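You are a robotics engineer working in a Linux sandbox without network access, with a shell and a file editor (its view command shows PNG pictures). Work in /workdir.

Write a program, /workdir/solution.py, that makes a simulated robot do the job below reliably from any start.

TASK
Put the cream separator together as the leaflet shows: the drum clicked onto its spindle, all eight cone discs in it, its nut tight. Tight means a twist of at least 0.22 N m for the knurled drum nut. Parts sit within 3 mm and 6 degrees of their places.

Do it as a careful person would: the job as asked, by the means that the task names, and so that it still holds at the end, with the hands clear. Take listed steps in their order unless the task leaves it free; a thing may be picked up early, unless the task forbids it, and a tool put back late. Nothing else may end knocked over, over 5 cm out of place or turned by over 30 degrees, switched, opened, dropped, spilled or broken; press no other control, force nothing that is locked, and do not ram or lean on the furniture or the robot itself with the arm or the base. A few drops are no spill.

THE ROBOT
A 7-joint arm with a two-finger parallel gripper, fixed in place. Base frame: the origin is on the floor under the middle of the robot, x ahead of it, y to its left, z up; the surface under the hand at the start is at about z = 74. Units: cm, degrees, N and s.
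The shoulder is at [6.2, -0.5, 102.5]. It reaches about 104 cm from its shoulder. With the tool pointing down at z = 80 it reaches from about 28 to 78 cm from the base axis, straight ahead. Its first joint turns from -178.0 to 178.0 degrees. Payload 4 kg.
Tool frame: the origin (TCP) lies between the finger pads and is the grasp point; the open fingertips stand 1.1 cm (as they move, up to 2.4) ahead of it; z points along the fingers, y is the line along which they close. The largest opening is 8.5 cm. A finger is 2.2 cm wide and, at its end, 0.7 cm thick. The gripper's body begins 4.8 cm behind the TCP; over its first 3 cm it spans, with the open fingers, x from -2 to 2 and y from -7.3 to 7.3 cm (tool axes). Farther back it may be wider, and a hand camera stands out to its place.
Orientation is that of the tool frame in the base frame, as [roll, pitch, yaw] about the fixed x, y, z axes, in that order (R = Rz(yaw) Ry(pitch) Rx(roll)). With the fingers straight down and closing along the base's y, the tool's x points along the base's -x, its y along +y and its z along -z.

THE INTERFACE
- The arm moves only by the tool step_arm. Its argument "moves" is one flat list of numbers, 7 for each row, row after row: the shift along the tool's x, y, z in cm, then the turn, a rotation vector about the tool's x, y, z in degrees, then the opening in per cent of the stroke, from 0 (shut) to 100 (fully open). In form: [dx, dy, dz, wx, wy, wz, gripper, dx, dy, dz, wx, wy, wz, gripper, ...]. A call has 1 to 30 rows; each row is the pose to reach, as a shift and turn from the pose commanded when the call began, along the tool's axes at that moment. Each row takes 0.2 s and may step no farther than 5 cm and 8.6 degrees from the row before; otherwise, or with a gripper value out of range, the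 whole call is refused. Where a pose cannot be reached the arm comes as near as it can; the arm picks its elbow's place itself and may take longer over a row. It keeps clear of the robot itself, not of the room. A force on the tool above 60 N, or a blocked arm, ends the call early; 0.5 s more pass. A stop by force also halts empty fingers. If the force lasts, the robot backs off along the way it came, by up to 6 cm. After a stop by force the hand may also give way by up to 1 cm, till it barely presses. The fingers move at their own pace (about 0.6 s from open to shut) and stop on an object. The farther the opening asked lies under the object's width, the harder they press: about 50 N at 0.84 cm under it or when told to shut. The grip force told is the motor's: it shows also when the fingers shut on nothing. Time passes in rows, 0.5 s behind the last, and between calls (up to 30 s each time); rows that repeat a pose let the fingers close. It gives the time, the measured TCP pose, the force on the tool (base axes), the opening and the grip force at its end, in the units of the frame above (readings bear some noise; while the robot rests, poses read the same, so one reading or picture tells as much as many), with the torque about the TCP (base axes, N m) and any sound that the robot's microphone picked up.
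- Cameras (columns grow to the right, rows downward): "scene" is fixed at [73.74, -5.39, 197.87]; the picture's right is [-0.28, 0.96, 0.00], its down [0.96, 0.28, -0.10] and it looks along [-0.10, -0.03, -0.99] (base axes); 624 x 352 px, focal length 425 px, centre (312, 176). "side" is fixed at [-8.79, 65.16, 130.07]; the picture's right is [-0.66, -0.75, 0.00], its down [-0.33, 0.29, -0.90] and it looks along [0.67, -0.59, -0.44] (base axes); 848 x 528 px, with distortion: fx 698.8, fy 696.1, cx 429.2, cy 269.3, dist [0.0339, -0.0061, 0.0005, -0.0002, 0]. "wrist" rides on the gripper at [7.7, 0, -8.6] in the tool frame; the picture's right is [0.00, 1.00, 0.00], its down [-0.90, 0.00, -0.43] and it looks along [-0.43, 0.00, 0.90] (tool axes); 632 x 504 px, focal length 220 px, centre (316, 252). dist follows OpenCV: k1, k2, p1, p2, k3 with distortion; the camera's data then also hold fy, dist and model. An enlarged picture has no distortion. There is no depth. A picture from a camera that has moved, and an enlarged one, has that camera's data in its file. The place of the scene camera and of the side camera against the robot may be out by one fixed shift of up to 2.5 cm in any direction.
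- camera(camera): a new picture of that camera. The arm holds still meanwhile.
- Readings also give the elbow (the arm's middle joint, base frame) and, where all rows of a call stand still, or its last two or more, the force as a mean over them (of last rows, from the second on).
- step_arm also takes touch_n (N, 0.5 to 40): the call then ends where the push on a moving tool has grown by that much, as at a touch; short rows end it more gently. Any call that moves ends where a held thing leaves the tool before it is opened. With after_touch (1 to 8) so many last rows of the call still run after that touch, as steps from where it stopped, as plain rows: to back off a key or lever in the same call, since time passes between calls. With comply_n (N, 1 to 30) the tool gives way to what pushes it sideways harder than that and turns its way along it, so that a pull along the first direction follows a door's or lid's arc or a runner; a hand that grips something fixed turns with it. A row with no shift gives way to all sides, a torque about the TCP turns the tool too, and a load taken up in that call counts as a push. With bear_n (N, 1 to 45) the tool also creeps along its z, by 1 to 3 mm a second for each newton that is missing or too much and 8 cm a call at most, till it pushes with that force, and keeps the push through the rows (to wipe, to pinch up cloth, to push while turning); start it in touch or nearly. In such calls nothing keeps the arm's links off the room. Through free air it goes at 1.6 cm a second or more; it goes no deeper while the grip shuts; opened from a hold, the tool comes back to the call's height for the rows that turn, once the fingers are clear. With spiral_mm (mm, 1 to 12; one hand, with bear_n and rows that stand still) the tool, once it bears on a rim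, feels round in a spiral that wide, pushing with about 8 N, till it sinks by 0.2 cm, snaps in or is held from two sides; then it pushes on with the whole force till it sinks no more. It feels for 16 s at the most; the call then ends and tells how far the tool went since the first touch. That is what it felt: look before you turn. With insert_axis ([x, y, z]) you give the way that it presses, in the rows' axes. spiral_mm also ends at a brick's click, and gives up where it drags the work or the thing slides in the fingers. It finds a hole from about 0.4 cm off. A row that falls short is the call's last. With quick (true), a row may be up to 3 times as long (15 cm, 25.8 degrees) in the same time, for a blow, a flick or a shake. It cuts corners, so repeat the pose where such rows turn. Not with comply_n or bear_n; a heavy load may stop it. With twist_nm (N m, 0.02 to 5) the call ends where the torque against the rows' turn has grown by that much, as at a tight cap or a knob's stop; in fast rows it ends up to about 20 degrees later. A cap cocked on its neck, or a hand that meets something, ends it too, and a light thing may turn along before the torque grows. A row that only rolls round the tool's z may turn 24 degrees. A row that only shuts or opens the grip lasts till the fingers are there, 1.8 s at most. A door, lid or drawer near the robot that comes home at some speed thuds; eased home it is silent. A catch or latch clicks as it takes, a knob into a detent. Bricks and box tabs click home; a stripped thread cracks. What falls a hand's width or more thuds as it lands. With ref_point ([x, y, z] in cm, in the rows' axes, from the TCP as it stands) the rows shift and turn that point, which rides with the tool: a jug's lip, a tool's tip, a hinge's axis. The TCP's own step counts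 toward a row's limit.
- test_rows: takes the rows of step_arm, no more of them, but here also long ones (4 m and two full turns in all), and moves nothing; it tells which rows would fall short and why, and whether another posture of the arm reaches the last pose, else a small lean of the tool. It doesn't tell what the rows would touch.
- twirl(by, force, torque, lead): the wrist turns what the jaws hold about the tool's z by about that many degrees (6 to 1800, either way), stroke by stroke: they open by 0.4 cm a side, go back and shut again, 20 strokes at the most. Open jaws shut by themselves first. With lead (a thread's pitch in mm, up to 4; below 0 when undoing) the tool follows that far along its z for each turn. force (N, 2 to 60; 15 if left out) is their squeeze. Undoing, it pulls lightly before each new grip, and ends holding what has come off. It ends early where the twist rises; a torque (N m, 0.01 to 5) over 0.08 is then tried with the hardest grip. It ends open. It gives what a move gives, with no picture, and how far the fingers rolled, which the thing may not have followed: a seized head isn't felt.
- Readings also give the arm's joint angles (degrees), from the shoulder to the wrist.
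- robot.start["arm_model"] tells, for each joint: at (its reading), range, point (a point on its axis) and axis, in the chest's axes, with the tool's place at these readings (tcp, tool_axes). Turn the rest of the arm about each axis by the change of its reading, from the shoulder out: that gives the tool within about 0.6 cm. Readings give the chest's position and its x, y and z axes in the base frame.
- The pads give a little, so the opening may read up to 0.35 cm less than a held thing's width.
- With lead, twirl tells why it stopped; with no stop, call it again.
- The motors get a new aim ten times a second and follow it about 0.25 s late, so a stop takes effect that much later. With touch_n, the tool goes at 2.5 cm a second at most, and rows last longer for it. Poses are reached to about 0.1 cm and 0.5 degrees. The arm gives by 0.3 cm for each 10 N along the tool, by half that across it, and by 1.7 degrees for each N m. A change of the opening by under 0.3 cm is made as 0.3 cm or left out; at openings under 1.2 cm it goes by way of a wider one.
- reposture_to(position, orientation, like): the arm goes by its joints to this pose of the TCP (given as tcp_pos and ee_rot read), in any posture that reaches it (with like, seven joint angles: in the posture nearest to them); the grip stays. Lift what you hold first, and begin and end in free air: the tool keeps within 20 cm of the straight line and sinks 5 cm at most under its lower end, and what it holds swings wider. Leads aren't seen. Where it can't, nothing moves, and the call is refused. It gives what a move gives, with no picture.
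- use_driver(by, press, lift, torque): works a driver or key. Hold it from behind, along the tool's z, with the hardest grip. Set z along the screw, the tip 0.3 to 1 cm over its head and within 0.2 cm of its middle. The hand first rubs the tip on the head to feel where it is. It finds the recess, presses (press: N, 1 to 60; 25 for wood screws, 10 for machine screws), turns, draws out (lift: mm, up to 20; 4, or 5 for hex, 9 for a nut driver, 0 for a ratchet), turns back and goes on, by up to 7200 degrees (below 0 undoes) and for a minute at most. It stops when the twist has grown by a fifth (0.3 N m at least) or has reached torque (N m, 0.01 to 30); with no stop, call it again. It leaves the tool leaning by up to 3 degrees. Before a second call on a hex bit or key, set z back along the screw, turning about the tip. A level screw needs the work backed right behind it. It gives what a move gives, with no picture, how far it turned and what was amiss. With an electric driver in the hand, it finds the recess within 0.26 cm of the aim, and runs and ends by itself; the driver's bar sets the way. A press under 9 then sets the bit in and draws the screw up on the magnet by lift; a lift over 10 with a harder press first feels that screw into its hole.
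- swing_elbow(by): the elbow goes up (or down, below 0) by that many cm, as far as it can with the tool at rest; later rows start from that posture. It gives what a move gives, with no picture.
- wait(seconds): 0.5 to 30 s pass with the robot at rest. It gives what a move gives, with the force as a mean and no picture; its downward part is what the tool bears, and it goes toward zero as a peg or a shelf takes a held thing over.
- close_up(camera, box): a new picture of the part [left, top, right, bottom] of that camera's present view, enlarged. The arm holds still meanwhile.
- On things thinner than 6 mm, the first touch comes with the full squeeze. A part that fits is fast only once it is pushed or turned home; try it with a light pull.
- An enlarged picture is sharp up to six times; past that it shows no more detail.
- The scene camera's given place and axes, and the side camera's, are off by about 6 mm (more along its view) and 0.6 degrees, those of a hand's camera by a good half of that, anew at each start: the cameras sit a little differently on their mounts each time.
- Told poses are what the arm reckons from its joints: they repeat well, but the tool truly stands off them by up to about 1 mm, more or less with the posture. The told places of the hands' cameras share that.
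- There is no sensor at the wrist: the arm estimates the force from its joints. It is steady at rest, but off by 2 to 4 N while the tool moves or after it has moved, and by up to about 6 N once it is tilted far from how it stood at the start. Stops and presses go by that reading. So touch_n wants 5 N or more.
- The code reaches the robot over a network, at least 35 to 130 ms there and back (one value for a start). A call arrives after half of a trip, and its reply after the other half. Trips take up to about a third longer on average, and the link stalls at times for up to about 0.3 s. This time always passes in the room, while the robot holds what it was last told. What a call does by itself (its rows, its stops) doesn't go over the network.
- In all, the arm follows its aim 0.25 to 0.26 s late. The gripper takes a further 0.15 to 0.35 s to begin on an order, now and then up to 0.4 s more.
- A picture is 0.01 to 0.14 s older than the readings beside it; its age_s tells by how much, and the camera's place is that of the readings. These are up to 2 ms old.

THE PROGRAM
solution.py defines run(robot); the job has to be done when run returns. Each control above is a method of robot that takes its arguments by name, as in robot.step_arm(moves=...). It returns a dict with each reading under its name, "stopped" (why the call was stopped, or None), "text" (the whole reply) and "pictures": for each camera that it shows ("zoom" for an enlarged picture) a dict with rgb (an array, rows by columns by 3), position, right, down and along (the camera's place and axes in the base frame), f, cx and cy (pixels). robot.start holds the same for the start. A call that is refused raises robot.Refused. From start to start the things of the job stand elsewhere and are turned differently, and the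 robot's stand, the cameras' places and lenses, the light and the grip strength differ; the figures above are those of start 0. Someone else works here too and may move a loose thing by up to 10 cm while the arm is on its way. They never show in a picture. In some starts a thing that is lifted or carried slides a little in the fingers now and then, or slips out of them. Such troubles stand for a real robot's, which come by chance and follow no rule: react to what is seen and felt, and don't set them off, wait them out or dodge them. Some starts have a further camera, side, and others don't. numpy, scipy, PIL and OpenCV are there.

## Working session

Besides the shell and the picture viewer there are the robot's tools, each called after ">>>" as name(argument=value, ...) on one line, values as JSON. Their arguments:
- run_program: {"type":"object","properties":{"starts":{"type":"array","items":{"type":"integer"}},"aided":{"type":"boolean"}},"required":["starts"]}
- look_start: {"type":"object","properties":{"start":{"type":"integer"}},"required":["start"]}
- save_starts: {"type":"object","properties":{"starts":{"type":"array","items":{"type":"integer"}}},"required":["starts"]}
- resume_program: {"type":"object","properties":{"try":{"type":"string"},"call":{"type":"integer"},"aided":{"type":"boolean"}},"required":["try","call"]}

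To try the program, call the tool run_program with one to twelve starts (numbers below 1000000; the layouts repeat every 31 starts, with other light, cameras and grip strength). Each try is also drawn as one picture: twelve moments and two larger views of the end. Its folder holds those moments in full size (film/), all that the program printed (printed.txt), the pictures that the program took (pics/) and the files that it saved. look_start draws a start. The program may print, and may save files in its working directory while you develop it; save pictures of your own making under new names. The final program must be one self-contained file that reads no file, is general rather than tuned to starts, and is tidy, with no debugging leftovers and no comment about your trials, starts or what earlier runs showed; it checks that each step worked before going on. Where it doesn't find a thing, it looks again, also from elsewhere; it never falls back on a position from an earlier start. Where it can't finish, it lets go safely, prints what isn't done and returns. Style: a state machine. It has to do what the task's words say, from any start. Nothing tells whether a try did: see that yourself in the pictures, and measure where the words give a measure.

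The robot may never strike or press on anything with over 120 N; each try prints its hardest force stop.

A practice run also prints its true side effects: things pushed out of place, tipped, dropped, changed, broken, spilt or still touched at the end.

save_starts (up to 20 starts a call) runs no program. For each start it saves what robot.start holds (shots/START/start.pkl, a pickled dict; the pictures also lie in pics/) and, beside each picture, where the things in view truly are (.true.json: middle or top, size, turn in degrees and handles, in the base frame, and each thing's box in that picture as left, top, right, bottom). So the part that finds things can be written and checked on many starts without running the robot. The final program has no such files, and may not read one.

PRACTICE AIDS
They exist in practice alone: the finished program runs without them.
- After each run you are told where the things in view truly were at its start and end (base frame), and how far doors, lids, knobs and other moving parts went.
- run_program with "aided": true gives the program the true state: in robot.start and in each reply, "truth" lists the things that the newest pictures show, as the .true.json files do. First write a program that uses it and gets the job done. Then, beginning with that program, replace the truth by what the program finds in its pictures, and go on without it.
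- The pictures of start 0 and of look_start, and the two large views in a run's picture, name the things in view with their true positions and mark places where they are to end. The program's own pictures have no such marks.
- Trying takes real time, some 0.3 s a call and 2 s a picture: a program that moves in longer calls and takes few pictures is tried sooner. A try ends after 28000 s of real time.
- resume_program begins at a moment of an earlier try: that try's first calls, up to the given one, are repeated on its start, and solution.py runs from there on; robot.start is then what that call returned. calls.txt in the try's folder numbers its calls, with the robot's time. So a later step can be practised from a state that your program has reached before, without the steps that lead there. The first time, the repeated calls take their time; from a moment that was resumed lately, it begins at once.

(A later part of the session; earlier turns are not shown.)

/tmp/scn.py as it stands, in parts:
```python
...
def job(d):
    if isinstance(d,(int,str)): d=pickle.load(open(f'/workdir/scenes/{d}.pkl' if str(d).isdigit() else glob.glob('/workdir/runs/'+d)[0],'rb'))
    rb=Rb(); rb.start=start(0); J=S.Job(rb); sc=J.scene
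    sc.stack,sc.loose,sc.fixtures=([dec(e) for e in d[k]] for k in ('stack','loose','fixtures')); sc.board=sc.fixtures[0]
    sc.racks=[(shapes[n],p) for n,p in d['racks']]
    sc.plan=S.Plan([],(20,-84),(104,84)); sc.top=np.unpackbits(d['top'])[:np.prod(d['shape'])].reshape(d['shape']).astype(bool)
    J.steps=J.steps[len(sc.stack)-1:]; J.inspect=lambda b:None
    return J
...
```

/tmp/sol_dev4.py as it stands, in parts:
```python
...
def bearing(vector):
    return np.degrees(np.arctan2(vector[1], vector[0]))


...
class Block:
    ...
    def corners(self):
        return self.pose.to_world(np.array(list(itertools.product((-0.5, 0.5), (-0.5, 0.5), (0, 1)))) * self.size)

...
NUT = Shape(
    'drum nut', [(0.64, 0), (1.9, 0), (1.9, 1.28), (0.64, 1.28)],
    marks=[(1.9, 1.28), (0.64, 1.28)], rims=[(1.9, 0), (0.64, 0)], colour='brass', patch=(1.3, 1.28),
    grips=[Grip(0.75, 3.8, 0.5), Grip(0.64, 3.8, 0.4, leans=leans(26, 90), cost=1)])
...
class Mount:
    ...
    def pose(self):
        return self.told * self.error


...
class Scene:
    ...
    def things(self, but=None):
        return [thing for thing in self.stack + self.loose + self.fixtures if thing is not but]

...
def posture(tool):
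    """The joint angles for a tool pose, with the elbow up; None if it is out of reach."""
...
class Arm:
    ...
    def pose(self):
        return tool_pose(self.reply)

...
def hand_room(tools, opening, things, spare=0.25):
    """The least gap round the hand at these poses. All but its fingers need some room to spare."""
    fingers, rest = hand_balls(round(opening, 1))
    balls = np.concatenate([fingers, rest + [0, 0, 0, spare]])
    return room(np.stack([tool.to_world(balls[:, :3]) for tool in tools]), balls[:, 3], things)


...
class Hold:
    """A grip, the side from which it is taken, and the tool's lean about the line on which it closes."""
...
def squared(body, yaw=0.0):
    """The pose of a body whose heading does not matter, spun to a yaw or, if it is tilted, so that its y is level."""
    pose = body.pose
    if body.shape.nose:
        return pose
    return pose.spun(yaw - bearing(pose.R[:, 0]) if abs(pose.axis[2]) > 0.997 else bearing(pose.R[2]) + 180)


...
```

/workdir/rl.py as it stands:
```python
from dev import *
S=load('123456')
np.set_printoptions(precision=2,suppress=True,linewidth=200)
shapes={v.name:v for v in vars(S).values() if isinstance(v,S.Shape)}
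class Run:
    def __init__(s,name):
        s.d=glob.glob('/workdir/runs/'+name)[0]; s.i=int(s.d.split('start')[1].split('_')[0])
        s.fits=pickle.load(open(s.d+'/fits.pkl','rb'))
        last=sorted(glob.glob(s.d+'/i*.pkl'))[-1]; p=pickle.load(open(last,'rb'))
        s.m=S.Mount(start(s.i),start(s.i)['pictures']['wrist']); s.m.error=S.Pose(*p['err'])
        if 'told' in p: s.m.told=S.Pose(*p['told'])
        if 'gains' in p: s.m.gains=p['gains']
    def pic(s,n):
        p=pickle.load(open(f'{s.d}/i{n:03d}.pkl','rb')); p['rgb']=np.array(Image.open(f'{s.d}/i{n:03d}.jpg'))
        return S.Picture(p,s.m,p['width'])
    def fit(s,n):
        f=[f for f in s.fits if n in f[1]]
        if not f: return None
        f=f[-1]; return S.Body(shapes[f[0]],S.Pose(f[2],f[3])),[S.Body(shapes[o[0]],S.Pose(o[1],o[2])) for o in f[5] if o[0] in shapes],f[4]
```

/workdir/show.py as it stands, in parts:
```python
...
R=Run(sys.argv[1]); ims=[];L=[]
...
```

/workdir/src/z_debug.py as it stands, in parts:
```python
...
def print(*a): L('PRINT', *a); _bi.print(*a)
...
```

>>> run_program(starts=[15,20,21,25])

```text
start 15: the program ran to its end; ended at 1053 s after 520 calls; force stops 0; side effects: none; picture: runs/020_start15/film.png
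truly, at the start (base frame, cm): rubber ring middle [72.4, 36.6, 76.0], turned -101.0 degrees; cone disc middle [57.6, 50.1, 77.1], turned -101.0 degrees; cone disc middle [56.1, 41.7, 77.1], turned -101.0 degrees; cone disc middle [54.5, 33.4, 77.1], turned -101.0 degrees; cone disc middle [53.0, 25.0, 77.1], turned -101.0 degrees; cone disc middle [66.0, 48.5, 77.1], turned -101.0 degrees; cone disc middle [64.4, 40.2, 77.1], turned -101.0 degrees; cone disc middle [62.9, 31.8, 77.1], turned -101.0 degrees; cone disc middle [61.3, 23.5, 77.1], turned -101.0 degrees; necked disc middle [74.3, 47.0, 77.8], turned -101.0 degrees; drum hood middle [50.6, -15.1, 78.4], turned -167.0 degrees; milk spout middle [74.9, 7.3, 78.2], turned -101.0 degrees; cream spout middle [74.0, -20.8, 75.8], turned 93.0 degrees; float chamber middle [46.0, -30.2, 75.9], turned -81.0 degrees; float middle [38.7, 27.6, 75.1], turned 3.0 degrees; milk tank middle [60.3, -49.5, 78.2], turned -174.0 degrees
truly, at the end (base frame, cm): rubber ring middle [58.4, 7.1, 82.8], turned -142.0 degrees; cone disc middle [58.4, 7.2, 88.4], turned -145.0 degrees; cone disc middle [58.4, 7.2, 87.1], turned -127.0 degrees; cone disc middle [58.4, 7.2, 86.0], turned -130.0 degrees; cone disc middle [58.4, 7.2, 84.8], turned -129.0 degrees; cone disc middle [58.4, 7.2, 87.7], turned -131.0 degrees; cone disc middle [58.4, 7.2, 86.5], turned -130.0 degrees; cone disc middle [58.4, 7.2, 85.4], turned -130.0 degrees; cone disc middle [58.4, 7.2, 84.1], turned -117.0 degrees; necked disc middle [58.4, 7.2, 89.8], turned -131.0 degrees; drum hood middle [58.4, 7.1, 87.4], turned -137.0 degrees; milk spout middle [57.4, 8.9, 87.7], turned -151.0 degrees; cream spout middle [57.4, 5.5, 92.9], turned -31.0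 degrees; float chamber middle [58.4, 7.2, 95.8], turned -37.0 degrees; float middle [58.4, 7.2, 95.3], turned -27.0 degrees; milk tank middle [58.4, 7.3, 101.1], turned -173.0 degrees

start 20: the program ran to its end; ended at 1180 s after 565 calls; force stops 0; side effects: none; picture: runs/020_start20/film.png
truly, at the start (base frame, cm): rubber ring middle [65.7, 38.7, 76.0], turned -76.0 degrees; cone disc middle [46.7, 44.7, 77.1], turned -76.0 degrees; cone disc middle [48.8, 36.5, 77.1], turned -76.0 degrees; cone disc middle [50.9, 28.3, 77.1], turned -76.0 degrees; cone disc middle [52.9, 20.0, 77.1], turned -76.0 degrees; cone disc middle [54.9, 46.8, 77.1], turned -76.0 degrees; cone disc middle [57.0, 38.6, 77.1], turned -76.0 degrees; cone disc middle [59.1, 30.4, 77.1], turned -76.0 degrees; cone disc middle [61.2, 22.1, 77.1], turned -76.0 degrees; necked disc middle [63.1, 48.9, 77.8], turned -76.0 degrees; drum hood middle [42.5, -3.9, 78.4], turned -149.0 degrees; milk spout middle [63.0, -16.3, 78.2], turned -90.0 degrees; cream spout middle [74.1, -32.3, 75.8], turned 94.0 degrees; float chamber middle [47.7, -33.1, 75.9], turned -88.0 degrees; float middle [48.8, 9.9, 75.1], turned -124.0 degrees; milk tank middle [61.1, -51.4, 78.2], turned -89.0 degrees
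truly, at the end (base frame, cm): rubber ring middle [58.4, 2.2, 82.8], turned 159.0 degrees; cone disc middle [58.4, 2.2, 87.8], turned -121.0 degrees; cone disc middle [58.4, 2.2, 86.6], turned -121.0 degrees; cone disc middle [58.4, 2.2, 85.3], turned -105.0 degrees; cone disc middle [58.4, 2.2, 84.1], turned -106.0 degrees; cone disc middle [58.4, 2.2, 88.4], turned -122.0 degrees; cone disc middle [58.4, 2.2, 87.2], turned -121.0 degrees; cone disc middle [58.4, 2.2, 85.9], turned -105.0 degrees; cone disc middle [58.4, 2.2, 84.7], turned -106.0 degrees; necked disc middle [58.4, 2.2, 89.7], turned -121.0 degrees; drum hood middle [58.4, 2.2, 87.4], turned -147.0 degrees; milk spout middle [57.4, 3.8, 87.7], turned -149.0 degrees; cream spout middle [57.4, 0.5, 92.9], turned -30.0 degrees; float chamber middle [58.4, 2.2, 95.8], turned -42.0 degrees; float middle [58.5, 2.2, 95.3], turned 145.0 degrees; milk tank middle [58.4, 2.2, 101.1], turned -73.0 degrees
grasp: the arm was stopped: stopped in row 5: the held thing left the tool; the commanded pose is now the measured one

start 21: the program ran to its end; ended at 1107 s after 513 calls; force stops 0; side effects: none; picture: runs/020_start21/film.png
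truly, at the start (base frame, cm): rubber ring middle [62.9, 28.8, 76.0], turned -100.0 degrees; cone disc middle [48.0, 42.2, 77.1], turned -100.0 degrees; cone disc middle [46.5, 33.9, 77.1], turned -100.0 degrees; cone disc middle [45.0, 25.5, 77.1], turned -100.0 degrees; cone disc middle [43.5, 17.1, 77.1], turned -100.0 degrees; cone disc middle [56.4, 40.7, 77.1], turned -100.0 degrees; cone disc middle [54.9, 32.3, 77.1], turned -100.0 degrees; cone disc middle [53.4, 24.0, 77.1], turned -100.0 degrees; cone disc middle [51.9, 15.6, 77.1], turned -100.0 degrees; necked disc middle [64.8, 39.2, 77.8], turned -100.0 degrees; drum hood middle [37.2, -18.2, 78.4], turned -120.0 degrees; milk spout middle [59.8, -10.8, 78.2], turned -109.0 degrees; cream spout middle [69.4, -34.5, 75.8], turned 92.0 degrees; float chamber middle [38.6, -33.6, 75.9], turned -91.0 degrees; float middle [33.8, 43.2, 75.1], turned -123.0 degrees; milk tank middle [45.0, -52.3, 78.2], turned -87.0 degrees
truly, at the end (base frame, cm): rubber ring middle [48.5, 2.2, 82.8], turned -67.0 degrees; cone disc middle [48.4, 2.2, 88.4], turned -146.0 degrees; cone disc middle [48.4, 2.2, 87.1], turned -136.0 degrees; cone disc middle [48.4, 2.2, 86.0], turned -136.0 degrees; cone disc middle [48.4, 2.2, 84.8], turned -115.0 degrees; cone disc middle [48.4, 2.2, 87.8], turned -131.0 degrees; cone disc middle [48.4, 2.2, 86.5], turned -133.0 degrees; cone disc middle [48.4, 2.2, 85.4], turned -111.0 degrees; cone disc middle [48.4, 2.2, 84.1], turned -131.0 degrees; necked disc middle [48.4, 2.2, 89.7], turned -146.0 degrees; drum hood middle [48.4, 2.2, 87.4], turned -90.0 degrees; milk spout middle [47.5, 3.9, 87.7], turned -151.0 degrees; cream spout middle [47.5, 0.5, 92.9], turned -30.0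 degrees; float chamber middle [48.5, 2.2, 95.8], turned -45.0 degrees; float middle [48.5, 2.2, 95.3], turned 176.0 degrees; milk tank middle [48.4, 2.2, 101.1], turned -40.0 degrees
approach: the drum base is not where it was

start 25: the program ran to its end; ended at 931 s after 427 calls; force stops 0; side effects: none; picture: runs/020_start25/film.png
truly, at the start (base frame, cm): rubber ring middle [68.4, 27.9, 76.0], turned -90.0 degrees; cone disc middle [51.4, 38.4, 77.1], turned -90.0 degrees; cone disc middle [51.4, 29.9, 77.1], turned -90.0 degrees; cone disc middle [51.4, 21.4, 77.1], turned -90.0 degrees; cone disc middle [51.4, 12.9, 77.1], turned -90.0 degrees; cone disc middle [59.9, 38.4, 77.1], turned -90.0 degrees; cone disc middle [59.9, 29.9, 77.1], turned -90.0 degrees; cone disc middle [59.9, 21.4, 77.1], turned -90.0 degrees; cone disc middle [59.9, 12.9, 77.1], turned -90.0 degrees; necked disc middle [68.4, 38.4, 77.8], turned -90.0 degrees; drum hood middle [58.6, -21.7, 78.4], turned -64.0 degrees; milk spout middle [83.0, -7.2, 78.2], turned 50.0 degrees; cream spout middle [86.3, -34.8, 75.8], turned 58.0 degrees; float chamber middle [55.2, -37.3, 75.9], turned -96.0 degrees; float middle [76.6, 9.8, 75.1], turned 116.0 degrees; milk tank middle [64.6, -56.4, 78.2], turned -97.0 degrees
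truly, at the end (base frame, cm): rubber ring middle [63.4, -2.9, 82.8], turned -175.0 degrees; cone disc middle [63.4, -2.8, 88.3], turned -135.0 degrees; cone disc middle [63.4, -2.8, 87.1], turned -124.0 degrees; cone disc middle [63.4, -2.8, 85.9], turned -131.0 degrees; cone disc middle [63.4, -2.8, 84.7], turned -105.0 degrees; cone disc middle [63.4, -2.8, 87.7], turned -125.0 degrees; cone disc middle [63.4, -2.8, 86.5], turned -126.0 degrees; cone disc middle [63.4, -2.8, 85.3], turned -105.0 degrees; cone disc middle [63.4, -2.8, 84.1], turned -109.0 degrees; necked disc middle [63.4, -2.8, 89.7], turned -120.0 degrees; drum hood middle [63.4, -2.8, 87.4], turned -34.0 degrees; milk spout middle [83.0, -7.2, 78.2], turned 50.0 degrees; cream spout middle [86.3, -34.8, 75.8], turned 58.0 degrees; float chamber middle [55.2, -37.3, 75.9], turned -96.0 degrees; float middle [76.6, 9.8, 75.1], turned 116.0 degrees; milk tank middle [64.6, -56.4, 78.2], turned -97.0 degrees
approach: the drum hood is not where it should be
carry: the arm was stopped: stopped in row 17: the held thing left the tool; the commanded pose is now the measured one
plan: no hold was found for the drum nut
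plan: no hold was found for the drum nut
plan: no hold was found for the drum nut
plan: no hold was found for the drum nut
not done: drum nut, milk spout, cream spout, float chamber, float, milk tank, plug
```

```bash
cd /workdir && python3 sm.py '020*' && grep -n "PRINT\|SLID" runs/020_start*/log.txt | cut -c1-220
```

```text
020_start15 stop(drum base); stop(drum base); heard snap; tight
020_start20 stop(drum base); stop(drum base); heard snap; catch(necked); catch(drum); tight; !grasp: the arm was stopped: stopped in row 5: the held thing lef @(c391) i110
020_start21 stop(drum base); !approach: the drum base is not where it was @(c49) i17; heard snap; tight
020_start25 stop(drum base); heard snap; !approach: the drum hood is not where it should be @(c295) i85; heard thud | stopp; !carry: the arm was stopped: stopped in row 17: the held thing le @(c353) i102; !plan: no hold was found for the drum nut @(c371) i109; !plan: no hold was found for the drum nut @(c390) i117; !plan: no hold was found for the drum nut @(c406) i123; !plan: no hold was found for the drum nut @(c424) i130; !not done: drum nut, milk spout, cream spout, float chamber, floa @(c426) i130
runs/020_start15/log.txt:245:  SLID q 0.41 -> 0.67 [ 0.04  0.01 -0.42]
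runs/020_start20/log.txt:530:  SLID q 0.43 -> 0.71 [0.03 0.   0.68]
runs/020_start20/log.txt:602:PRINT grasp: the arm was stopped: stopped in row 5: the held thing left the tool; the commanded pose is now the measured one
runs/020_start21/log.txt:83:PRINT approach: the drum base is not where it was
runs/020_start21/log.txt:430:  SLID q 0.47 -> 0.66 [-0.23  0.06 -0.2 ]
runs/020_start21/log.txt:743:  SLID q 0.48 -> 0.68 [-0.18  0.04 -0.05]
runs/020_start25/log.txt:467:PRINT approach: the drum hood is not where it should be
runs/020_start25/log.txt:549:PRINT carry: the arm was stopped: stopped in row 17: the held thing left the tool; the commanded pose is now the measured one
runs/020_start25/log.txt:576:PRINT plan: no hold was found for the drum nut
runs/020_start25/log.txt:604:PRINT plan: no hold was found for the drum nut
runs/020_start25/log.txt:631:PRINT plan: no hold was found for the drum nut
runs/020_start25/log.txt:659:PRINT plan: no hold was found for the drum nut
runs/020_start25/log.txt:665:PRINT not done: drum nut, milk spout, cream spout, float chamber, float, milk tank, plug
```

View /workdir/runs/020_start25/film.png

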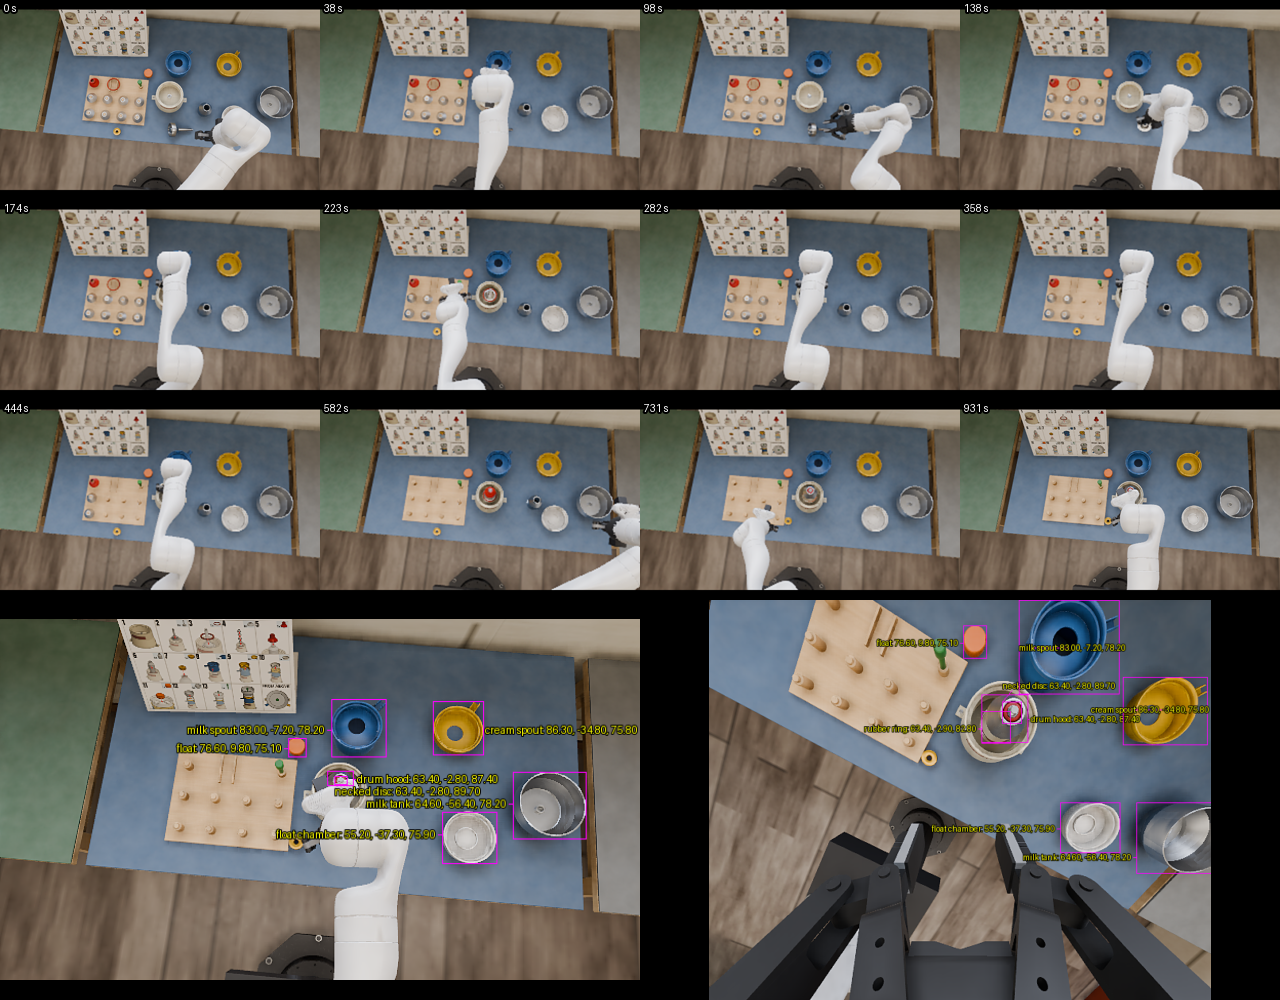

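```bash
cd /workdir && sed -n 525,610p runs/020_start25/log.txt | cut -c1-260
```

```text
CHECK drum hood (c339)
  fit drum hood i[98] sup 1.00 q0.75 n256 p[63.31 -2.91  9.15] rel[-0.02 -0.01  9.04] moved[-0.02 -0.01 -0.06] tilt 0.0
JUDGE drum hood (c340)
CHOOSE drum nut (c340)
PLAN drum nut (c340)
  plan final=True drum nut side 30 lean 0 r0 h0.8 tilt 0>0 | [63.33 -2.89 92.01] side 0 drop 0.0 rise 2.5 cost 1.2 0.5 cpu 0.2
APPROACH drum nut (c340)
  c341 t667 step_22  p[43.34 22.83 17.99] e[ 0.02 -0.   -0.01] 0.1 F[0 2 0] w5.12/0 q[  7  30 -36  98  20  59 -20] mean force: [-0.47, 1.95, -0.23]
  near drum nut i99 0.86
  c343 t671 step_4 {'touch_n': 12} p[43.34 22.88  8.6 ] e[0.02 0.05 0.06] 0.2 F[1 3 0] w5.12/0 q[ 11  38 -30 105  26  44 -25] 
  fit drum nut i[100] sup 1.00 q0.68 n95 p[43.34 22.78  0.08] rel[-19.99  25.67  -0.03] moved[ 0.02 -0.05  0.08] tilt 0.1
  c345 t674 step_2 {'touch_n': 12} p[43.38 22.76  5.01] e[ 0.04 -0.02 -0.03] 0.2 F[0 2 0] w5.12/0 q[ 13  42 -28 106  29  39 -27] 
  fit drum nut i[100, 101] sup 1.00 q0.68 n188 p[43.36 22.77  0.13] rel[-19.96  25.66   0.02] moved[ 0.03 -0.01  0.13] tilt 0.2
GRASP drum nut (c346)
  c347 t675 step_1  p[43.36 22.76  4.73] e[-0.   -0.01 -0.01] 0.1 F[1 3 0] w5.12/0 q[ 13  42 -27 106  29  39 -28] 
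  c348 t676 step_6 {'touch_n': 9} p[43.42 22.82  2.59] e[0.06 0.05 0.05] 0.1 F[2 0 0] w5.12/0 q[ 14  44 -26 107  32  36 -30] 
  c349 t677 step_1  p[43.4  22.8   2.56] e[0.04 0.03 0.02] 0.1 F[1 1 0] w5.12/0 q[ 14  44 -26 107  32  36 -30] 
  c350 t679 step_2  p[43.41 22.8   2.57] e[0.04 0.02 0.02] 0.1 F[2 1 0] w3.80/40 q[ 14  44 -26 107  32  36 -30] mean force: [1.11, 0.76, -0.51]
  c351 t680 step_5  p[43.3  22.76  8.56] e[-0.06 -0.01  0.02] 0.3 F[-2  2 -1] w3.80/40 q[ 10  38 -31 105  27  44 -26] 
  fit drum nut i[102] sup 1.00 q0.69 n75 p[43.31 22.65  6.05] rel[-20.02  25.54   5.94] moved[ 0.06 -0.12  0.11] tilt 0.1
  held [-0.06  0.13 -0.08] 0.1
CARRY drum nut (c353)
STOP stopped in row 17: the held thing left the tool; the commanded pose is now the measured one [-0.17, -0.14, -0.17]
  c354 t686 step_22  p[60.26  4.29 23.44] e[-3.12  7.05  0.47] 5.6 F[0 2 0] w2.81/0 q[ -9  39 -28  68  18  78 -12] heard: thud | stopped in row 17: the held thing left the tool; the commanded pose is now the measured one
PRINT carry: the arm was stopped: stopped in row 17: the held thing left the tool; the commanded pose is now the measured one
RECOVER drum nut (c354)
  c355 t687 step_2  p[60.26  4.26 23.48] e[ 0.   -0.03  0.04] 0.0 F[1 1 0] w4.99/0 q[ -9  39 -28  68  18  78 -12] mean force: [0.65, 1.35, 0.24]
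  c356 t690 step_5 {'touch_n': 15} p[60.27  4.31 30.02] e[0.01 0.05 0.02] 0.1 F[0 1 0] w4.99/0 q[ -8  37 -27  59  17  89 -10] 
SURVEY drum nut (c356)
  c357 t694 repos  p[ 48.01 -42.    41.  ] F[ 1  0 -1] w4.99/0 q[-51  36  -1  39  -9  97  48] 
  c358 t696 step_1  p[ 47.98 -42.    41.04] e[-0.02  0.    0.04] 0.3 F[2 1 0] w0.00/35 q[-51  35  -1  39 -10  97  48] 
  c360 t698 step_5  p[ 48.02 -21.1   40.98] e[ 0.02 -0.1  -0.02] 0.3 F[-1  0 -1] w0.00/36 q[-35  13  -4  74  -6  82  31] 
  c362 t700 step_5  p[47.98  0.03 40.89] e[-0.02  0.03 -0.11] 0.4 F[-2 -1 -1] w0.00/35 q[-13   5 -15  84   2  78  -2] 
  c364 t702 step_5  p[47.99 20.97 40.88] e[-0.01 -0.03 -0.12] 0.3 F[2 0 0] w0.00/36 q[ 13  15 -25  74  14  83 -37] 
  c366 t703 step_5  p[47.94 42.02 40.86] e[-0.06  0.02 -0.14] 0.4 F[0 0 0] w0.00/36 q[ 42  37 -23  38  25  99 -54] 
  fit milk tank i[103, 104, 105, 106, 107] sup 0.92 q0.61 n600 p[ 64.62 -56.38   0.11] rel[  1.29 -53.48   0.  ] moved[0.02 0.02 0.11] tilt 0.1
  fit milk spout i[103, 104, 105, 106, 107] sup 0.93 q0.58 n947 p[81.44 -6.01  0.12] rel[18.11 -3.11  0.01] moved[-0.16 -0.01  0.12] tilt 0.4
  headed milk spout -47.3 score 0.01
  fit cream spout i[103, 104, 105, 106, 107] sup 0.92 q0.66 n600 p[ 84.62 -33.76   0.13] rel[ 21.29 -30.87   0.02] moved[0.02 0.04 0.13] tilt 0.1
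  headed cream spout -43.5 score 0.01
  fit float chamber i[103, 104, 105, 106, 107] sup 0.78 q0.50 n934 p[ 55.2  -37.36   0.12] rel[ -8.12 -34.47   0.01] moved[0.   0.04 0.12] tilt 0.2
  fit float i[103, 104, 105, 106, 107] sup 0.80 q0.51 n640 p[76.51  9.75  0.24] rel[13.18 12.64  0.13] moved[-0.09 -0.05  0.24] tilt 0.1
  fit plug i[103, 104, 105, 106, 107] sup 0.77 q0.49 n410 p[68.64 12.98  0.95] rel[ 5.31 15.87  0.84] moved[-0.16  0.18  0.15] tilt 0.2
  fit drum nut i[103, 104, 105, 106, 107] sup 0.83 q0.59 n481 p[50.26  7.21  0.19] rel[-13.07  10.1    0.08] moved[0.06 0.01 0.19] tilt 0.2
  mount [ 0.02 -0.06  0.69] [-0.05  0.   -0.18] housing [63.33 -2.89 74.11] label 180 [('milk tank', [65.0, -56.0], 0), ('milk spout', [81.0, -6.0], 0), ('cream spout', [85.0, -34.0], 0), ('float chamber', [55.0, -37.0], 0), ('float', [77.0, 10.0], 0), ('plug'
CHOOSE drum nut (c367)
  c368 t731 step_25  p[46.09 15.73 13.96] e[0.06 0.06 0.01] 0.2 F[-1  1  1] w0.00/35 q[ 12  24 -19 114  26  37 -60] mean force: [0.38, 1.97, 0.2]
  c370 t736 step_22  p[49.03 -2.25 13.93] e[ 0.01  0.07 -0.02] 0.3 F[ 1  2 -1] w0.00/36 q[-39  30 -42 113  22  36  14] mean force: [0.76, 1.65, -1.11]
  fit drum nut i[108, 109] sup 0.94 q0.62 n191 p[50.24  7.14  0.18] rel[-13.09  10.03   0.07] moved[-0.02 -0.07  0.18] tilt 0.3
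  fit drum nut i[108, 109] sup 0.94 q0.62 n191 p[50.24  7.14  0.18] rel[-13.09  10.03   0.07] moved[-0.02 -0.07  0.18] tilt 0.3
PLAN drum nut (c371)
PRINT plan: no hold was found for the drum nut
RECOVER drum nut (c371)
  c372 t741 step_2  p[49.03 -2.25 13.93] e[ 0.01  0.05 -0.01] 0.2 F[ 1  2 -1] w5.04/0 q[-39  30 -42 113  22  36  14] mean force: [0.9, 2.05, -1.18]
  c373 t748 step_11 {'touch_n': 15} p[48.98 -2.23 30.03] e[-0.05  0.02  0.03] 0.1 F[ 1  0 -1] w5.04/0 q[-49  18 -53  96   9  63  25] 
SURVEY drum nut (c373)
  c374 t752 repos  p[ 43.   -42.05  42.93] F[-1  2  0] w5.04/0 q[-55  30   0  44 -11  97  52] 
  c375 t753 step_1  p[ 43.01 -41.94  43.05] e[0.01 0.06 0.05] 0.4 F[0 1 0] w0.00/35 q[-54  31   0  43 -11  98  52] 
  c377 t755 step_4  p[ 42.94 -25.12  43.05] e[-0.06  0.08  0.05] 0.1 F[-2  0  2] w0.00/35 q[-42  11  -3  73  -8  86  40] 
  c379 t757 step_4  p[42.95 -8.5  43.14] e[-0.05 -0.1   0.14] 0.3 F[-1  0  0] w0.00/35 q[-28   0 -12  85  -4  83  16] 
  c381 t758 step_4  p[42.98  8.43 43.08] e[-0.02  0.03  0.08] 0.2 F[0 1 0] w0.00/35 q[-11   1 -27  84   4  83 -16] 
  c383 t760 step_4  p[43.01 25.2  43.12] e[0.01 0.   0.12] 0.3 F[1 1 0] w0.00/35 q[ 11  15 -40  71  19  89 -48] 
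  c385 t762 step_4  p[42.98 42.02 43.1 ] e[-0.02  0.02  0.1 ] 0.2 F[ 0  0 -1] w0.00/35 q[ 41  34 -36  43  32 102 -62] 
  fit milk tank i[110, 111, 112, 113, 114, 115] sup 0.88 q0.59 n727 p[ 64.64 -56.4    0.05] rel[  1.32 -53.51  -0.06] moved[ 0.04 -0.2   0.05] tilt 0.0
  fit milk spout i[110, 111, 112, 113, 114, 115] sup 0.89 q0.57 n838 p[81.47 -6.01  0.15] rel[18.14 -3.12  0.04] moved[ 0.07 -0.01  0.15] tilt 0.1
  headed milk spout 75.8 score 0.02
  fit cream spout i[110, 111, 112, 113, 114, 115] sup 0.89 q0.64 n573 p[ 84.59 -33.75   0.18] rel[ 21.27 -30.85   0.07] moved[ 0.19 -0.15  0.18] tilt 0.3
  headed cream spout 0.0 score 0.00
  fit float chamber i[110, 111, 112, 113, 114, 115] sup 0.80 q0.52 n1221 p[ 55.19 -37.35   0.12] rel[ -8.14 -34.46   0.01] moved[-0.01  0.05  0.12] tilt 0.1
  fit float i[110, 111, 112, 113, 114, 115] sup 0.80 q0.51 n801 p[76.49  9.77  0.26] rel[13.16 12.66  0.15] moved[-0.11 -0.03  0.26] tilt 0.2
  fit plug i[110, 111, 112, 113, 114, 115] sup 0.77 q0.51 n519 p[68.62 12.98  1.  ] rel[ 5.29 15.88  0.89] moved[-0.18  0.18  0.2 ] tilt 0.2
  fit drum nut i[110, 111, 112, 113, 114, 115] sup 0.88 q0.63 n569 p[50.26  7.22  0.2 ] rel[-13.07  10.11   0.09] moved[0.06 0.02 0.2 ] tilt 0.1
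  mount [ 0.02 -0.06  0.69] [-0.05  0.   -0.18] housing [63.33 -2.89 74.11] label 180 [('milk tank', [65.0, -56.0], 0), ('milk spout', [81.0, -6.0], 0), ('cream spout', [85.0, -34.0], 0), ('float chamber', [55.0, -37.0], 0), ('float', [76.0, 10.0], 0), ('plug'
CHOOSE drum nut (c386)
  c387 t792 step_27  p[46.05 15.69 14.02] e[0.03 0.01 0.07] 0.2 F[ 1  1 -1] w0.00/35 q[  3  26 -32 114  35  39 -68] mean force: [0.56, 0.92, -0.83]
  c389 t799 step_24  p[48.97 -2.22 13.9 ] e[-0.04  0.09 -0.05] 0.4 F[0 1 1] w0.00/35 q[-46  34 -54 113  34  39   3] mean force: [0.07, 0.79, 1.04]
  fit drum nut i[116, 117] sup 0.97 q0.64 n191 p[50.25  7.15  0.17] rel[-13.08  10.04   0.06] moved[-0.01 -0.07  0.17] tilt 0.1
  fit drum nut i[116, 117] sup 0.97 q0.64 n191 p[50.25  7.15  0.17] rel[-13.08  10.04   0.06] moved[-0.01 -0.07  0.17] tilt 0.1
PLAN drum nut (c390)
PRINT plan: no hold was found for the drum nut
RECOVER drum nut (c390)
  c391 t804 step_2  p[48.97 -2.22 13.9 ] e[-0.03  0.06 -0.03] 0.3 F[0 1 1] w5.04/0 q[-46  34 -54 113  34  39   3] mean force: [-0.2, 0.94, 0.69]
  c392 t811 step_11 {'touch_n': 15} p[48.96 -2.16 29.99] e[-0.01  0.06 -0.01] 0.1 F[0 1 0] w5.04/0 q[-57  23 -68  96  18  65  15] 
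SURVEY drum nut (c392)
  c393 t813 step_1 {'touch_n': 15} p[48.96 -2.16 29.98] e[ 0.    0.   -0.02] 0.1 F[0 1 0] w0.00/35 q[-57  23 -68  96  18  65  15] 
  c394 t817 repos  p[ 47.05 -41.98  44.  ] F[0 0 0] w0.00/35 q[-52  37  -1  31  -9 104  48] 
```

```bash
cd /workdir && sed -n 585,660p runs/020_start20/log.txt | cut -c1-240; sed -n 70,90p runs/020_start21/log.txt | cut -c1-240
```

```text
PLAN milk spout (c385)
  plan final=True milk spout side 15 lean 0 r6 h7.6 tilt 0>0 | [58.45  2.08 83.54] side 15 drop 0.0 rise 11.2 cost 0.3 0.5 cpu 1.2
APPROACH milk spout (c385)
  c386 t852 step_9  p[ 66.57 -22.37  17.99] e[ 0.    0.04 -0.01] 0.3 F[0 0 2] w2.16/0 q[-22  53  -4  46   3  81  34] mean force: [0.51, 0.39, 1.82]
  near milk spout i108 0.82
  near cream spout i108 0.92
  c388 t854 step_1 {'touch_n': 12} p[ 66.58 -22.4   15.14] e[ 0.01  0.01 -0.01] 0.3 F[1 0 2] w2.16/0 q[-22  54  -3  49   3  77  34] 
  fit milk spout i[109] sup 0.99 q0.70 n225 p[ 64.95 -16.42   0.02] rel[  6.5  -18.5   -0.02] moved[-0.02 -0.01  0.02] tilt 0.3
  c390 t856 step_2 {'touch_n': 12} p[ 66.5  -22.46  11.59] e[-0.03 -0.05 -0.06] 0.3 F[ 1 -1  0] w2.16/0 q[-22  56  -3  52   3  72  34] 
  fit milk spout i[109, 110] sup 0.97 q0.61 n439 p[ 64.96 -16.4    0.04] rel[  6.51 -18.48   0.  ] moved[0.03 0.01 0.04] tilt 0.3
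GRASP milk spout (c391)
  c392 t857 step_1  p[ 66.47 -22.39  11.33] e[-0.07  0.01 -0.02] 0.2 F[0 0 0] w2.16/0 q[-22  56  -3  53   3  71  34] 
  c393 t859 step_6 {'touch_n': 9} p[ 66.54 -22.38   9.17] e[0.   0.02 0.02] 0.2 F[0 0 2] w2.16/0 q[-22  57  -3  54   3  69  34] 
  c394 t860 step_1  p[ 66.55 -22.38   9.21] e[0.01 0.02 0.06] 0.2 F[0 0 2] w2.16/0 q[-22  57  -3  54   3  69  34] 
  c395 t861 step_2  p[ 66.55 -22.4    9.25] e[ 0.01 -0.01  0.08] 0.2 F[1 0 4] w1.11/46 q[-22  57  -3  54   3  69  34] mean force: [0.66, 0.11, 2.68]
STOP stopped in row 5: the held thing left the tool; the commanded pose is now the measured one [-0.14, 0.03, -0.04]
  c396 t863 step_5  p[ 66.52 -22.39  15.14] e[-0.02  0.01 -0.01] 0.2 F[0 1 0] w0.00/37 q[-22  54  -3  50   3  76  34] stopped in row 5: the held thing left the tool; the commanded pose is now the measured one
PRINT grasp: the arm was stopped: stopped in row 5: the held thing left the tool; the commanded pose is now the measured one
RECOVER milk spout (c396)
  c397 t864 step_2  p[ 66.52 -22.39  15.14] e[0. 0. 0.] 0.0 F[0 1 0] w2.21/0 q[-22  54  -3  50   3  76  34] mean force: [0.45, 0.92, 0.15]
  c398 t870 step_10 {'touch_n': 15} p[ 65.6  -22.03  29.99] e[-0.    0.02 -0.01] 0.0 F[2 0 0] w2.21/0 q[-21  51  -3  29   2 100  35] 
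SURVEY milk spout (c398)
  c399 t872 step_1 {'touch_n': 15} p[ 65.59 -22.02  29.99] e[-0.01  0.01 -0.01] 0.0 F[2 0 0] w0.00/37 q[-21  51  -3  29   2 100  35] 
  c400 t874 repos  p[ 47.99 -42.05  41.01] F[1 0 1] w0.00/37 q[-51  36  -2  39  -9  97  48] 
  c401 t874 step_1  p[ 48.04 -42.    40.99] e[ 0.04  0.   -0.01] 0.2 F[0 1 0] w0.00/37 q[-51  36  -2  39  -9  97  48] 
  c403 t877 step_5  p[ 48.05 -20.99  41.  ] e[0.05 0.01 0.  ] 0.3 F[ 1 -1  0] w0.00/37 q[-34  13  -5  74  -6  82  30] 
  c405 t879 step_5  p[48.01  0.04 41.05] e[0.01 0.04 0.05] 0.3 F[0 0 0] w0.00/37 q[-13   6 -15  83   2  78  -2] 
  c407 t880 step_5  p[48.03 21.06 41.04] e[0.03 0.06 0.04] 0.3 F[ 1 -1  0] w0.00/36 q[ 13  15 -25  73  14  83 -37] 
  c409 t883 step_5  p[48.11 41.85 41.23] e[ 0.11 -0.15  0.23] 0.2 F[1 0 0] w0.00/37 q[ 42  37 -23  38  25  99 -54] 
  fit milk tank i[111, 112, 113, 114, 115] sup 0.75 q0.50 n660 p[ 61.06 -51.55   0.13] rel[  2.61 -53.62   0.1 ] moved[0.06 0.05 0.13] tilt 0.2
  fit milk spout i[111, 112, 113, 114, 115] sup 0.87 q0.52 n1061 p[ 67.62 -18.61  -0.07] rel[  9.17 -20.69  -0.11] moved[ 0.02 -0.01 -0.07] tilt 0.2
  headed milk spout -159.0 score 0.58
  fit cream spout i[111, 112, 113, 114, 115] sup 0.87 q0.53 n684 p[ 72.18 -32.57   0.07] rel[ 13.73 -34.64   0.03] moved[-0.02  0.03  0.07] tilt 0.3
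  headed cream spout 3.7 score 0.68
  fit float chamber i[111, 112, 113, 114, 115] sup 0.70 q0.39 n1090 p[ 47.75 -33.26   0.03] rel[-10.7  -35.34  -0.01] moved[-0.05 -0.06  0.03] tilt 0.6
  fit float i[111, 112, 113, 114, 115] sup 0.76 q0.49 n757 p[48.9   9.82  0.15] rel[-9.55  7.74  0.12] moved[0.1  0.02 0.15] tilt 0.1
  fit plug i[111, 112, 113, 114, 115] sup 0.73 q0.43 n314 p[69.78 24.2   0.87] rel[11.33 22.12  0.83] moved[-0.02  0.2   0.07] tilt 0.1
  mount [-0.26 -0.09  0.31] [-0.05  0.01 -0.21] housing [58.45  2.08 74.04] label 180 [('milk tank', [61.0, -52.0], 0), ('milk spout', [68.0, -19.0], 0), ('cream spout', [72.0, -33.0], 0), ('float chamber', [48.0, -33.0], 0), ('float', [49.
CHOOSE milk spout (c410)
  c411 t909 step_28  p[67.69 -8.4  20.77] e[-0.17  0.2  -0.23] 0.2 F[ 1 -1  1] w0.00/36 q[-13  41 -16  68  20  64 -43] mean force: [0.97, -0.51, 1.16]
  c413 t913 step_18  p[ 61.99 -27.43  20.98] e[-0.1   0.01 -0.02] 0.1 F[1 0 0] w0.00/38 q[-45  44 -32  67  18  64  19] mean force: [0.91, 0.25, -0.02]
  fit milk spout i[116, 117] sup 0.86 q0.58 n516 p[ 67.63 -18.56   0.04] rel[  9.18 -20.64   0.  ] moved[0.01 0.05 0.04] tilt 0.5
  fit milk spout i[116, 117] sup 0.86 q0.58 n516 p[ 67.63 -18.56   0.04] rel[  9.18 -20.64   0.  ] moved[0.01 0.05 0.04] tilt 0.5
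  headed milk spout -158.3 score 0.44
PLAN milk spout (c414)
  plan final=True milk spout side 15 lean 0 r-6 h7.6 tilt 0>0 | [58.45  2.08 83.54] side 15 drop 0.0 rise 11.2 cost 0.3 0.5 cpu 0.9
APPROACH milk spout (c414)
  c415 t921 step_13  p[ 63.87 -13.61  18.  ] e[-0.01 -0.03  0.  ] 0.2 F[ 1 -1  0] w2.21/0 q[-28  49 -34  62  26  76  34] mean force: [1.08, -0.75, 0.37]
  near milk spout i118 0.80
  near cream spout i118 0.77
  c417 t923 step_1 {'touch_n': 12} p[ 63.82 -13.58  15.14] e[-0.06 -0.   -0.01] 0.2 F[1 0 1] w2.21/0 q[-29  51 -35  65  28  72  33] 
  fit milk spout i[119] sup 0.99 q0.69 n224 p[ 67.58 -18.55   0.04] rel[  9.13 -20.62  -0.  ] moved[-0.01  0.01  0.04] tilt 0.2
  c419 t925 step_2 {'touch_n': 12} p[ 63.82 -13.59  11.61] e[-0.05 -0.   -0.04] 0.2 F[1 0 2] w2.21/0 q[-29  53 -34  67  29  68  32] 
  fit milk spout i[119, 120] sup 0.97 q0.64 n448 p[ 67.57 -18.55   0.05] rel[  9.12 -20.63   0.01] moved[-0.01  0.01  0.05] tilt 0.3
GRASP milk spout (c420)
  c421 t926 step_1  p[ 63.81 -13.59  11.33] e[-0.05  0.   -0.02] 0.3 F[0 0 1] w2.21/0 q[-29  53 -34  68  29  68  32] 
  c422 t928 step_6 {'touch_n': 9} p[ 63.88 -13.6    9.12] e[ 0.02 -0.01 -0.03] 0.3 F[ 1 -1  2] w2.21/0 q[-29  54 -33  69  30  64  31] 
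  c423 t929 step_1  p[ 63.89 -13.61   9.17] e[ 0.03 -0.02  0.02] 0.4 F[ 1 -1  2] w2.21/0 q[-29  54 -33  69  30  64  31] 
  c424 t930 step_2  p[ 63.89 -13.62   9.22] e[ 0.02 -0.02  0.06] 0.6 F[1 0 3] w1.11/46 q[-29  54 -33  70  30  64  31] mean force: [0.93, -0.29, 2.48]
  c425 t932 step_5  p[ 63.85 -13.54  15.22] e[-0.01  0.05  0.07] 0.3 F[2 0 0] w1.11/46 q[-29  50 -34  65  27  72  34] 
  fit milk spout i[121] sup 0.97 q0.57 n208 p[ 67.44 -18.28   5.86] rel[  8.99 -20.36   5.82] moved[-0.01  0.15 -0.03] tilt 2.2
  held [ 0.03 -0.26  0.16] 2.2
CARRY milk spout (c427)
  c428 t939 step_23  p[62.78  6.58 29.85] e[-0.02 -0.05  0.04] 0.2 F[ 1 -2  0] w1.11/46 q[ -1  40 -20  51  14  92 -59] 
SET milk spout (c428)
  fit milk spout i[122] sup 0.96 q0.57 n208 p[58.56  2.1  20.76] rel[ 0.11  0.02 20.72] moved[ 0.12  0.04 -0.04] tilt 0.3
  c431 t941 step_1  p[62.74  6.51 29.18] e[ 0.01 -0.07  0.05] 0.4 F[0 0 0] w1.11/45 q[ -1  40 -20  53  14  90 -59] 
  c432 t942 step_1  p[62.73  6.53 29.13] e[-0.   -0.08  0.03] 0.3 F[1 0 1] w1.11/46 q[ -1  41 -20  52  14  91 -59] 
  c433 t948 step_30 {'touch_n': 6.5} p[62.79  6.57 19.27] e[ 0.06 -0.01  0.04] 0.2 F[1 0 0] w1.11/46 q[ -2  44 -20  65  16  75 -62] 
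  c434 t950 step_5 {'touch_n': 6.5} p[62.76  6.61 18.72] e[0.03 0.03 0.09] 0.3 F[0 1 3] w1.11/46 q[ -2  44 -20  66  16  74 -62] 
  held [ 0.08 -0.37  0.2 ] 2.3
RELEASE milk spout (c434)
  c435 t951 step_2  p[62.71  6.59 18.68] e[-0.03  0.    0.02] 0.4 F[1 0 0] w2.21/0 q[ -2  44 -20  66  16  74 -62] mean force: [0.58, 0.63, 1.64]
  c436 t954 step_8  p[62.73  6.55 29.9 ] e[-0.   -0.04  0.03] 0.3 F[1 0 1] w2.21/0 q[ -1  40 -19  51  14  92 -59] 
CHECK milk spout (c436)
  c437 t956 step_10  p[55.43 12.12 30.51] e[ 0.03 -0.   -0.03] 0.4 F[ 3 -1  0] w2.21/0 q[  0  24 -28  81  20  70 -48] mean force: [2.22, -0.6, -0.43]
  c47 t132 step_2  p[ 50.97 -24.42   8.03] e[ 0.   -0.01  0.  ] 0.1 F[-4  1  1] w2.80/0 q[-63  51  -6 117 -92  51 166] mean force: [-4.46, 0.82, 0.53]
  c48 t133 step_3  p[ 50.98 -24.42  12.04] e[ 0.01 -0.01  0.01] 0.1 F[-4  1 -3] w2.80/0 q[-63  45  -6 118 -88  52 159] 
CHECK drum base (c48)
  fit drum base i[17] sup 1.00 q0.74 n230 p[ 52.   -23.99   0.15] rel[  3.66 -26.21   0.09] moved[0.   0.01 0.15] tilt 0.1
PLAN drum base (c49)
  plan final=True drum base side 345 lean 0 r0 h8.5 tilt 0>0 | [48.34  2.22 80.36] side 15 drop 0.0 rise 5.5 cost 0.3 0.3 cpu 0.2
APPROACH drum base (c49)
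  c50 t141 step_30  p[ 52.03 -24.03  17.96] e[ 0.04 -0.05 -0.04] 0.2 F[ 1  2 -1] w2.80/0 q[-11  36  29  83 -18  66  18] 
  c51 t142 step_2  p[ 51.98 -24.01  17.97] e[-0.01 -0.03 -0.03] 0.2 F[1 0 0] w2.80/0 q[-11  36  29  83 -18  65  18] 
  near milk spout i18 0.74
  near float chamber i18 0.76
  near drum hood i18 0.81
  near drum base i18 0.03
PRINT approach: the drum base is not where it was
RECOVER drum base (c52)
  c53 t143 step_2  p[ 51.97 -24.01  17.96] e[-0.02 -0.02 -0.03] 0.2 F[1 0 0] w2.80/0 q[-11  36  29  83 -18  65  18] mean force: [1.05, 0.49, 0.11]
  c54 t149 step_9 {'touch_n': 15} p[ 52.01 -24.08  30.05] e[ 0.04 -0.07  0.05] 0.1 F[-1  1 -1] w2.80/0 q[-11  31  30  69 -15  84  14] 
SURVEY drum base (c54)
  c55 t152 repos  p[ 47.94 -41.99  40.94] F[1 2 0] w2.80/0 q[-50  36   0  39 -10  97  49] 
  c56 t153 step_1  p[ 48.05 -41.96  41.06] e[0.05 0.04 0.06] 0.4 F[0 0 1] w0.00/38 q[-50  35   0  39 -10  97  48] 
  c58 t155 step_5  p[ 48.12 -21.13  40.94] e[ 0.12 -0.13 -0.06] 0.3 F[-1  0  0] w0.00/38 q[-33  13  -3  74  -6  82  30] 
```

```bash
cd /workdir && cat > t14.py <<'E'
from scn import *
np.set_printoptions(precision=2,suppress=True,linewidth=200)
J=job('020_start25/scene_c371*'); sc=J.scene
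b=[x for x in sc.loose if x.shape is S.NUT][0]
print(b.pose.p, b.pose.tilt, sc.board.corners()[:,:2][::2], sc.board.size)
for side in range(0,180,15):
    h=S.Hold(S.NUT.grips[0],side,0); tool=S.squared(b,S.bearing(sc.board.pose.R[:,0]))*h.tool
    print(side,[round(S.hand_room([tool],o,sc.things(but=b)),2) for o in (h.grip.open,h.grip.width)], S.posture(tool) is not None)
E
python3 t14.py; python3 show.py 020_start25 108 0:0 -raw; cat show.py | head -30
```

```text
[50.24  7.14 74.  ] 0.0 [[72.8 42. ]
 [72.8  8. ]
 [47.6 42. ]
 [47.6  8. ]] (25.20000457763672, 34.0, 0.8)
0 [np.float64(-0.37), np.float64(-0.55)] True
15 [np.float64(-0.37), np.float64(-0.55)] True
30 [np.float64(-0.37), np.float64(-0.55)] True
45 [np.float64(-0.37), np.float64(-0.55)] True
60 [np.float64(-0.37), np.float64(-0.55)] True
75 [np.float64(-0.37), np.float64(-0.55)] True
90 [np.float64(-0.24), np.float64(-0.24)] True
105 [np.float64(-0.37), np.float64(-0.55)] True
120 [np.float64(-0.37), np.float64(-0.55)] True
135 [np.float64(-0.37), np.float64(-0.55)] True
150 [np.float64(-0.37), np.float64(-0.55)] True
165 [np.float64(-0.37), np.float64(-0.55)] True
"""show.py RUN n1 n2 a:b ... : the program's pictures with the fits drawn in"""
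from rl import *
import sys
R=Run(sys.argv[1]); ims=[];L=[]
ns=[a for a in sys.argv[2:] if not a.startswith('-')]
for n in [n for a in ns for n in (range(int(a.split(':')[0]),int(a.split(':')[1])+1) if ':' in a else [int(a)])]:
    try: p=R.pic(n)
    except FileNotFoundError: continue
    f=R.fit(n)
    if f and '-raw' not in sys.argv: ims.append(overlay(S,p,[f[0]],f[1])); L.append('%d %s %.2f'%(n,f[0].shape.name,f[2]))
    else: ims.append(p.rgb); L.append(n)
cols=min(len(ims),4 if len(ims)>6 or len(ims)==4 else 3)
mont(ims,'v/a.png',cols,1 if len(ims)<3 else .8 if cols==3 else .65,L)
```

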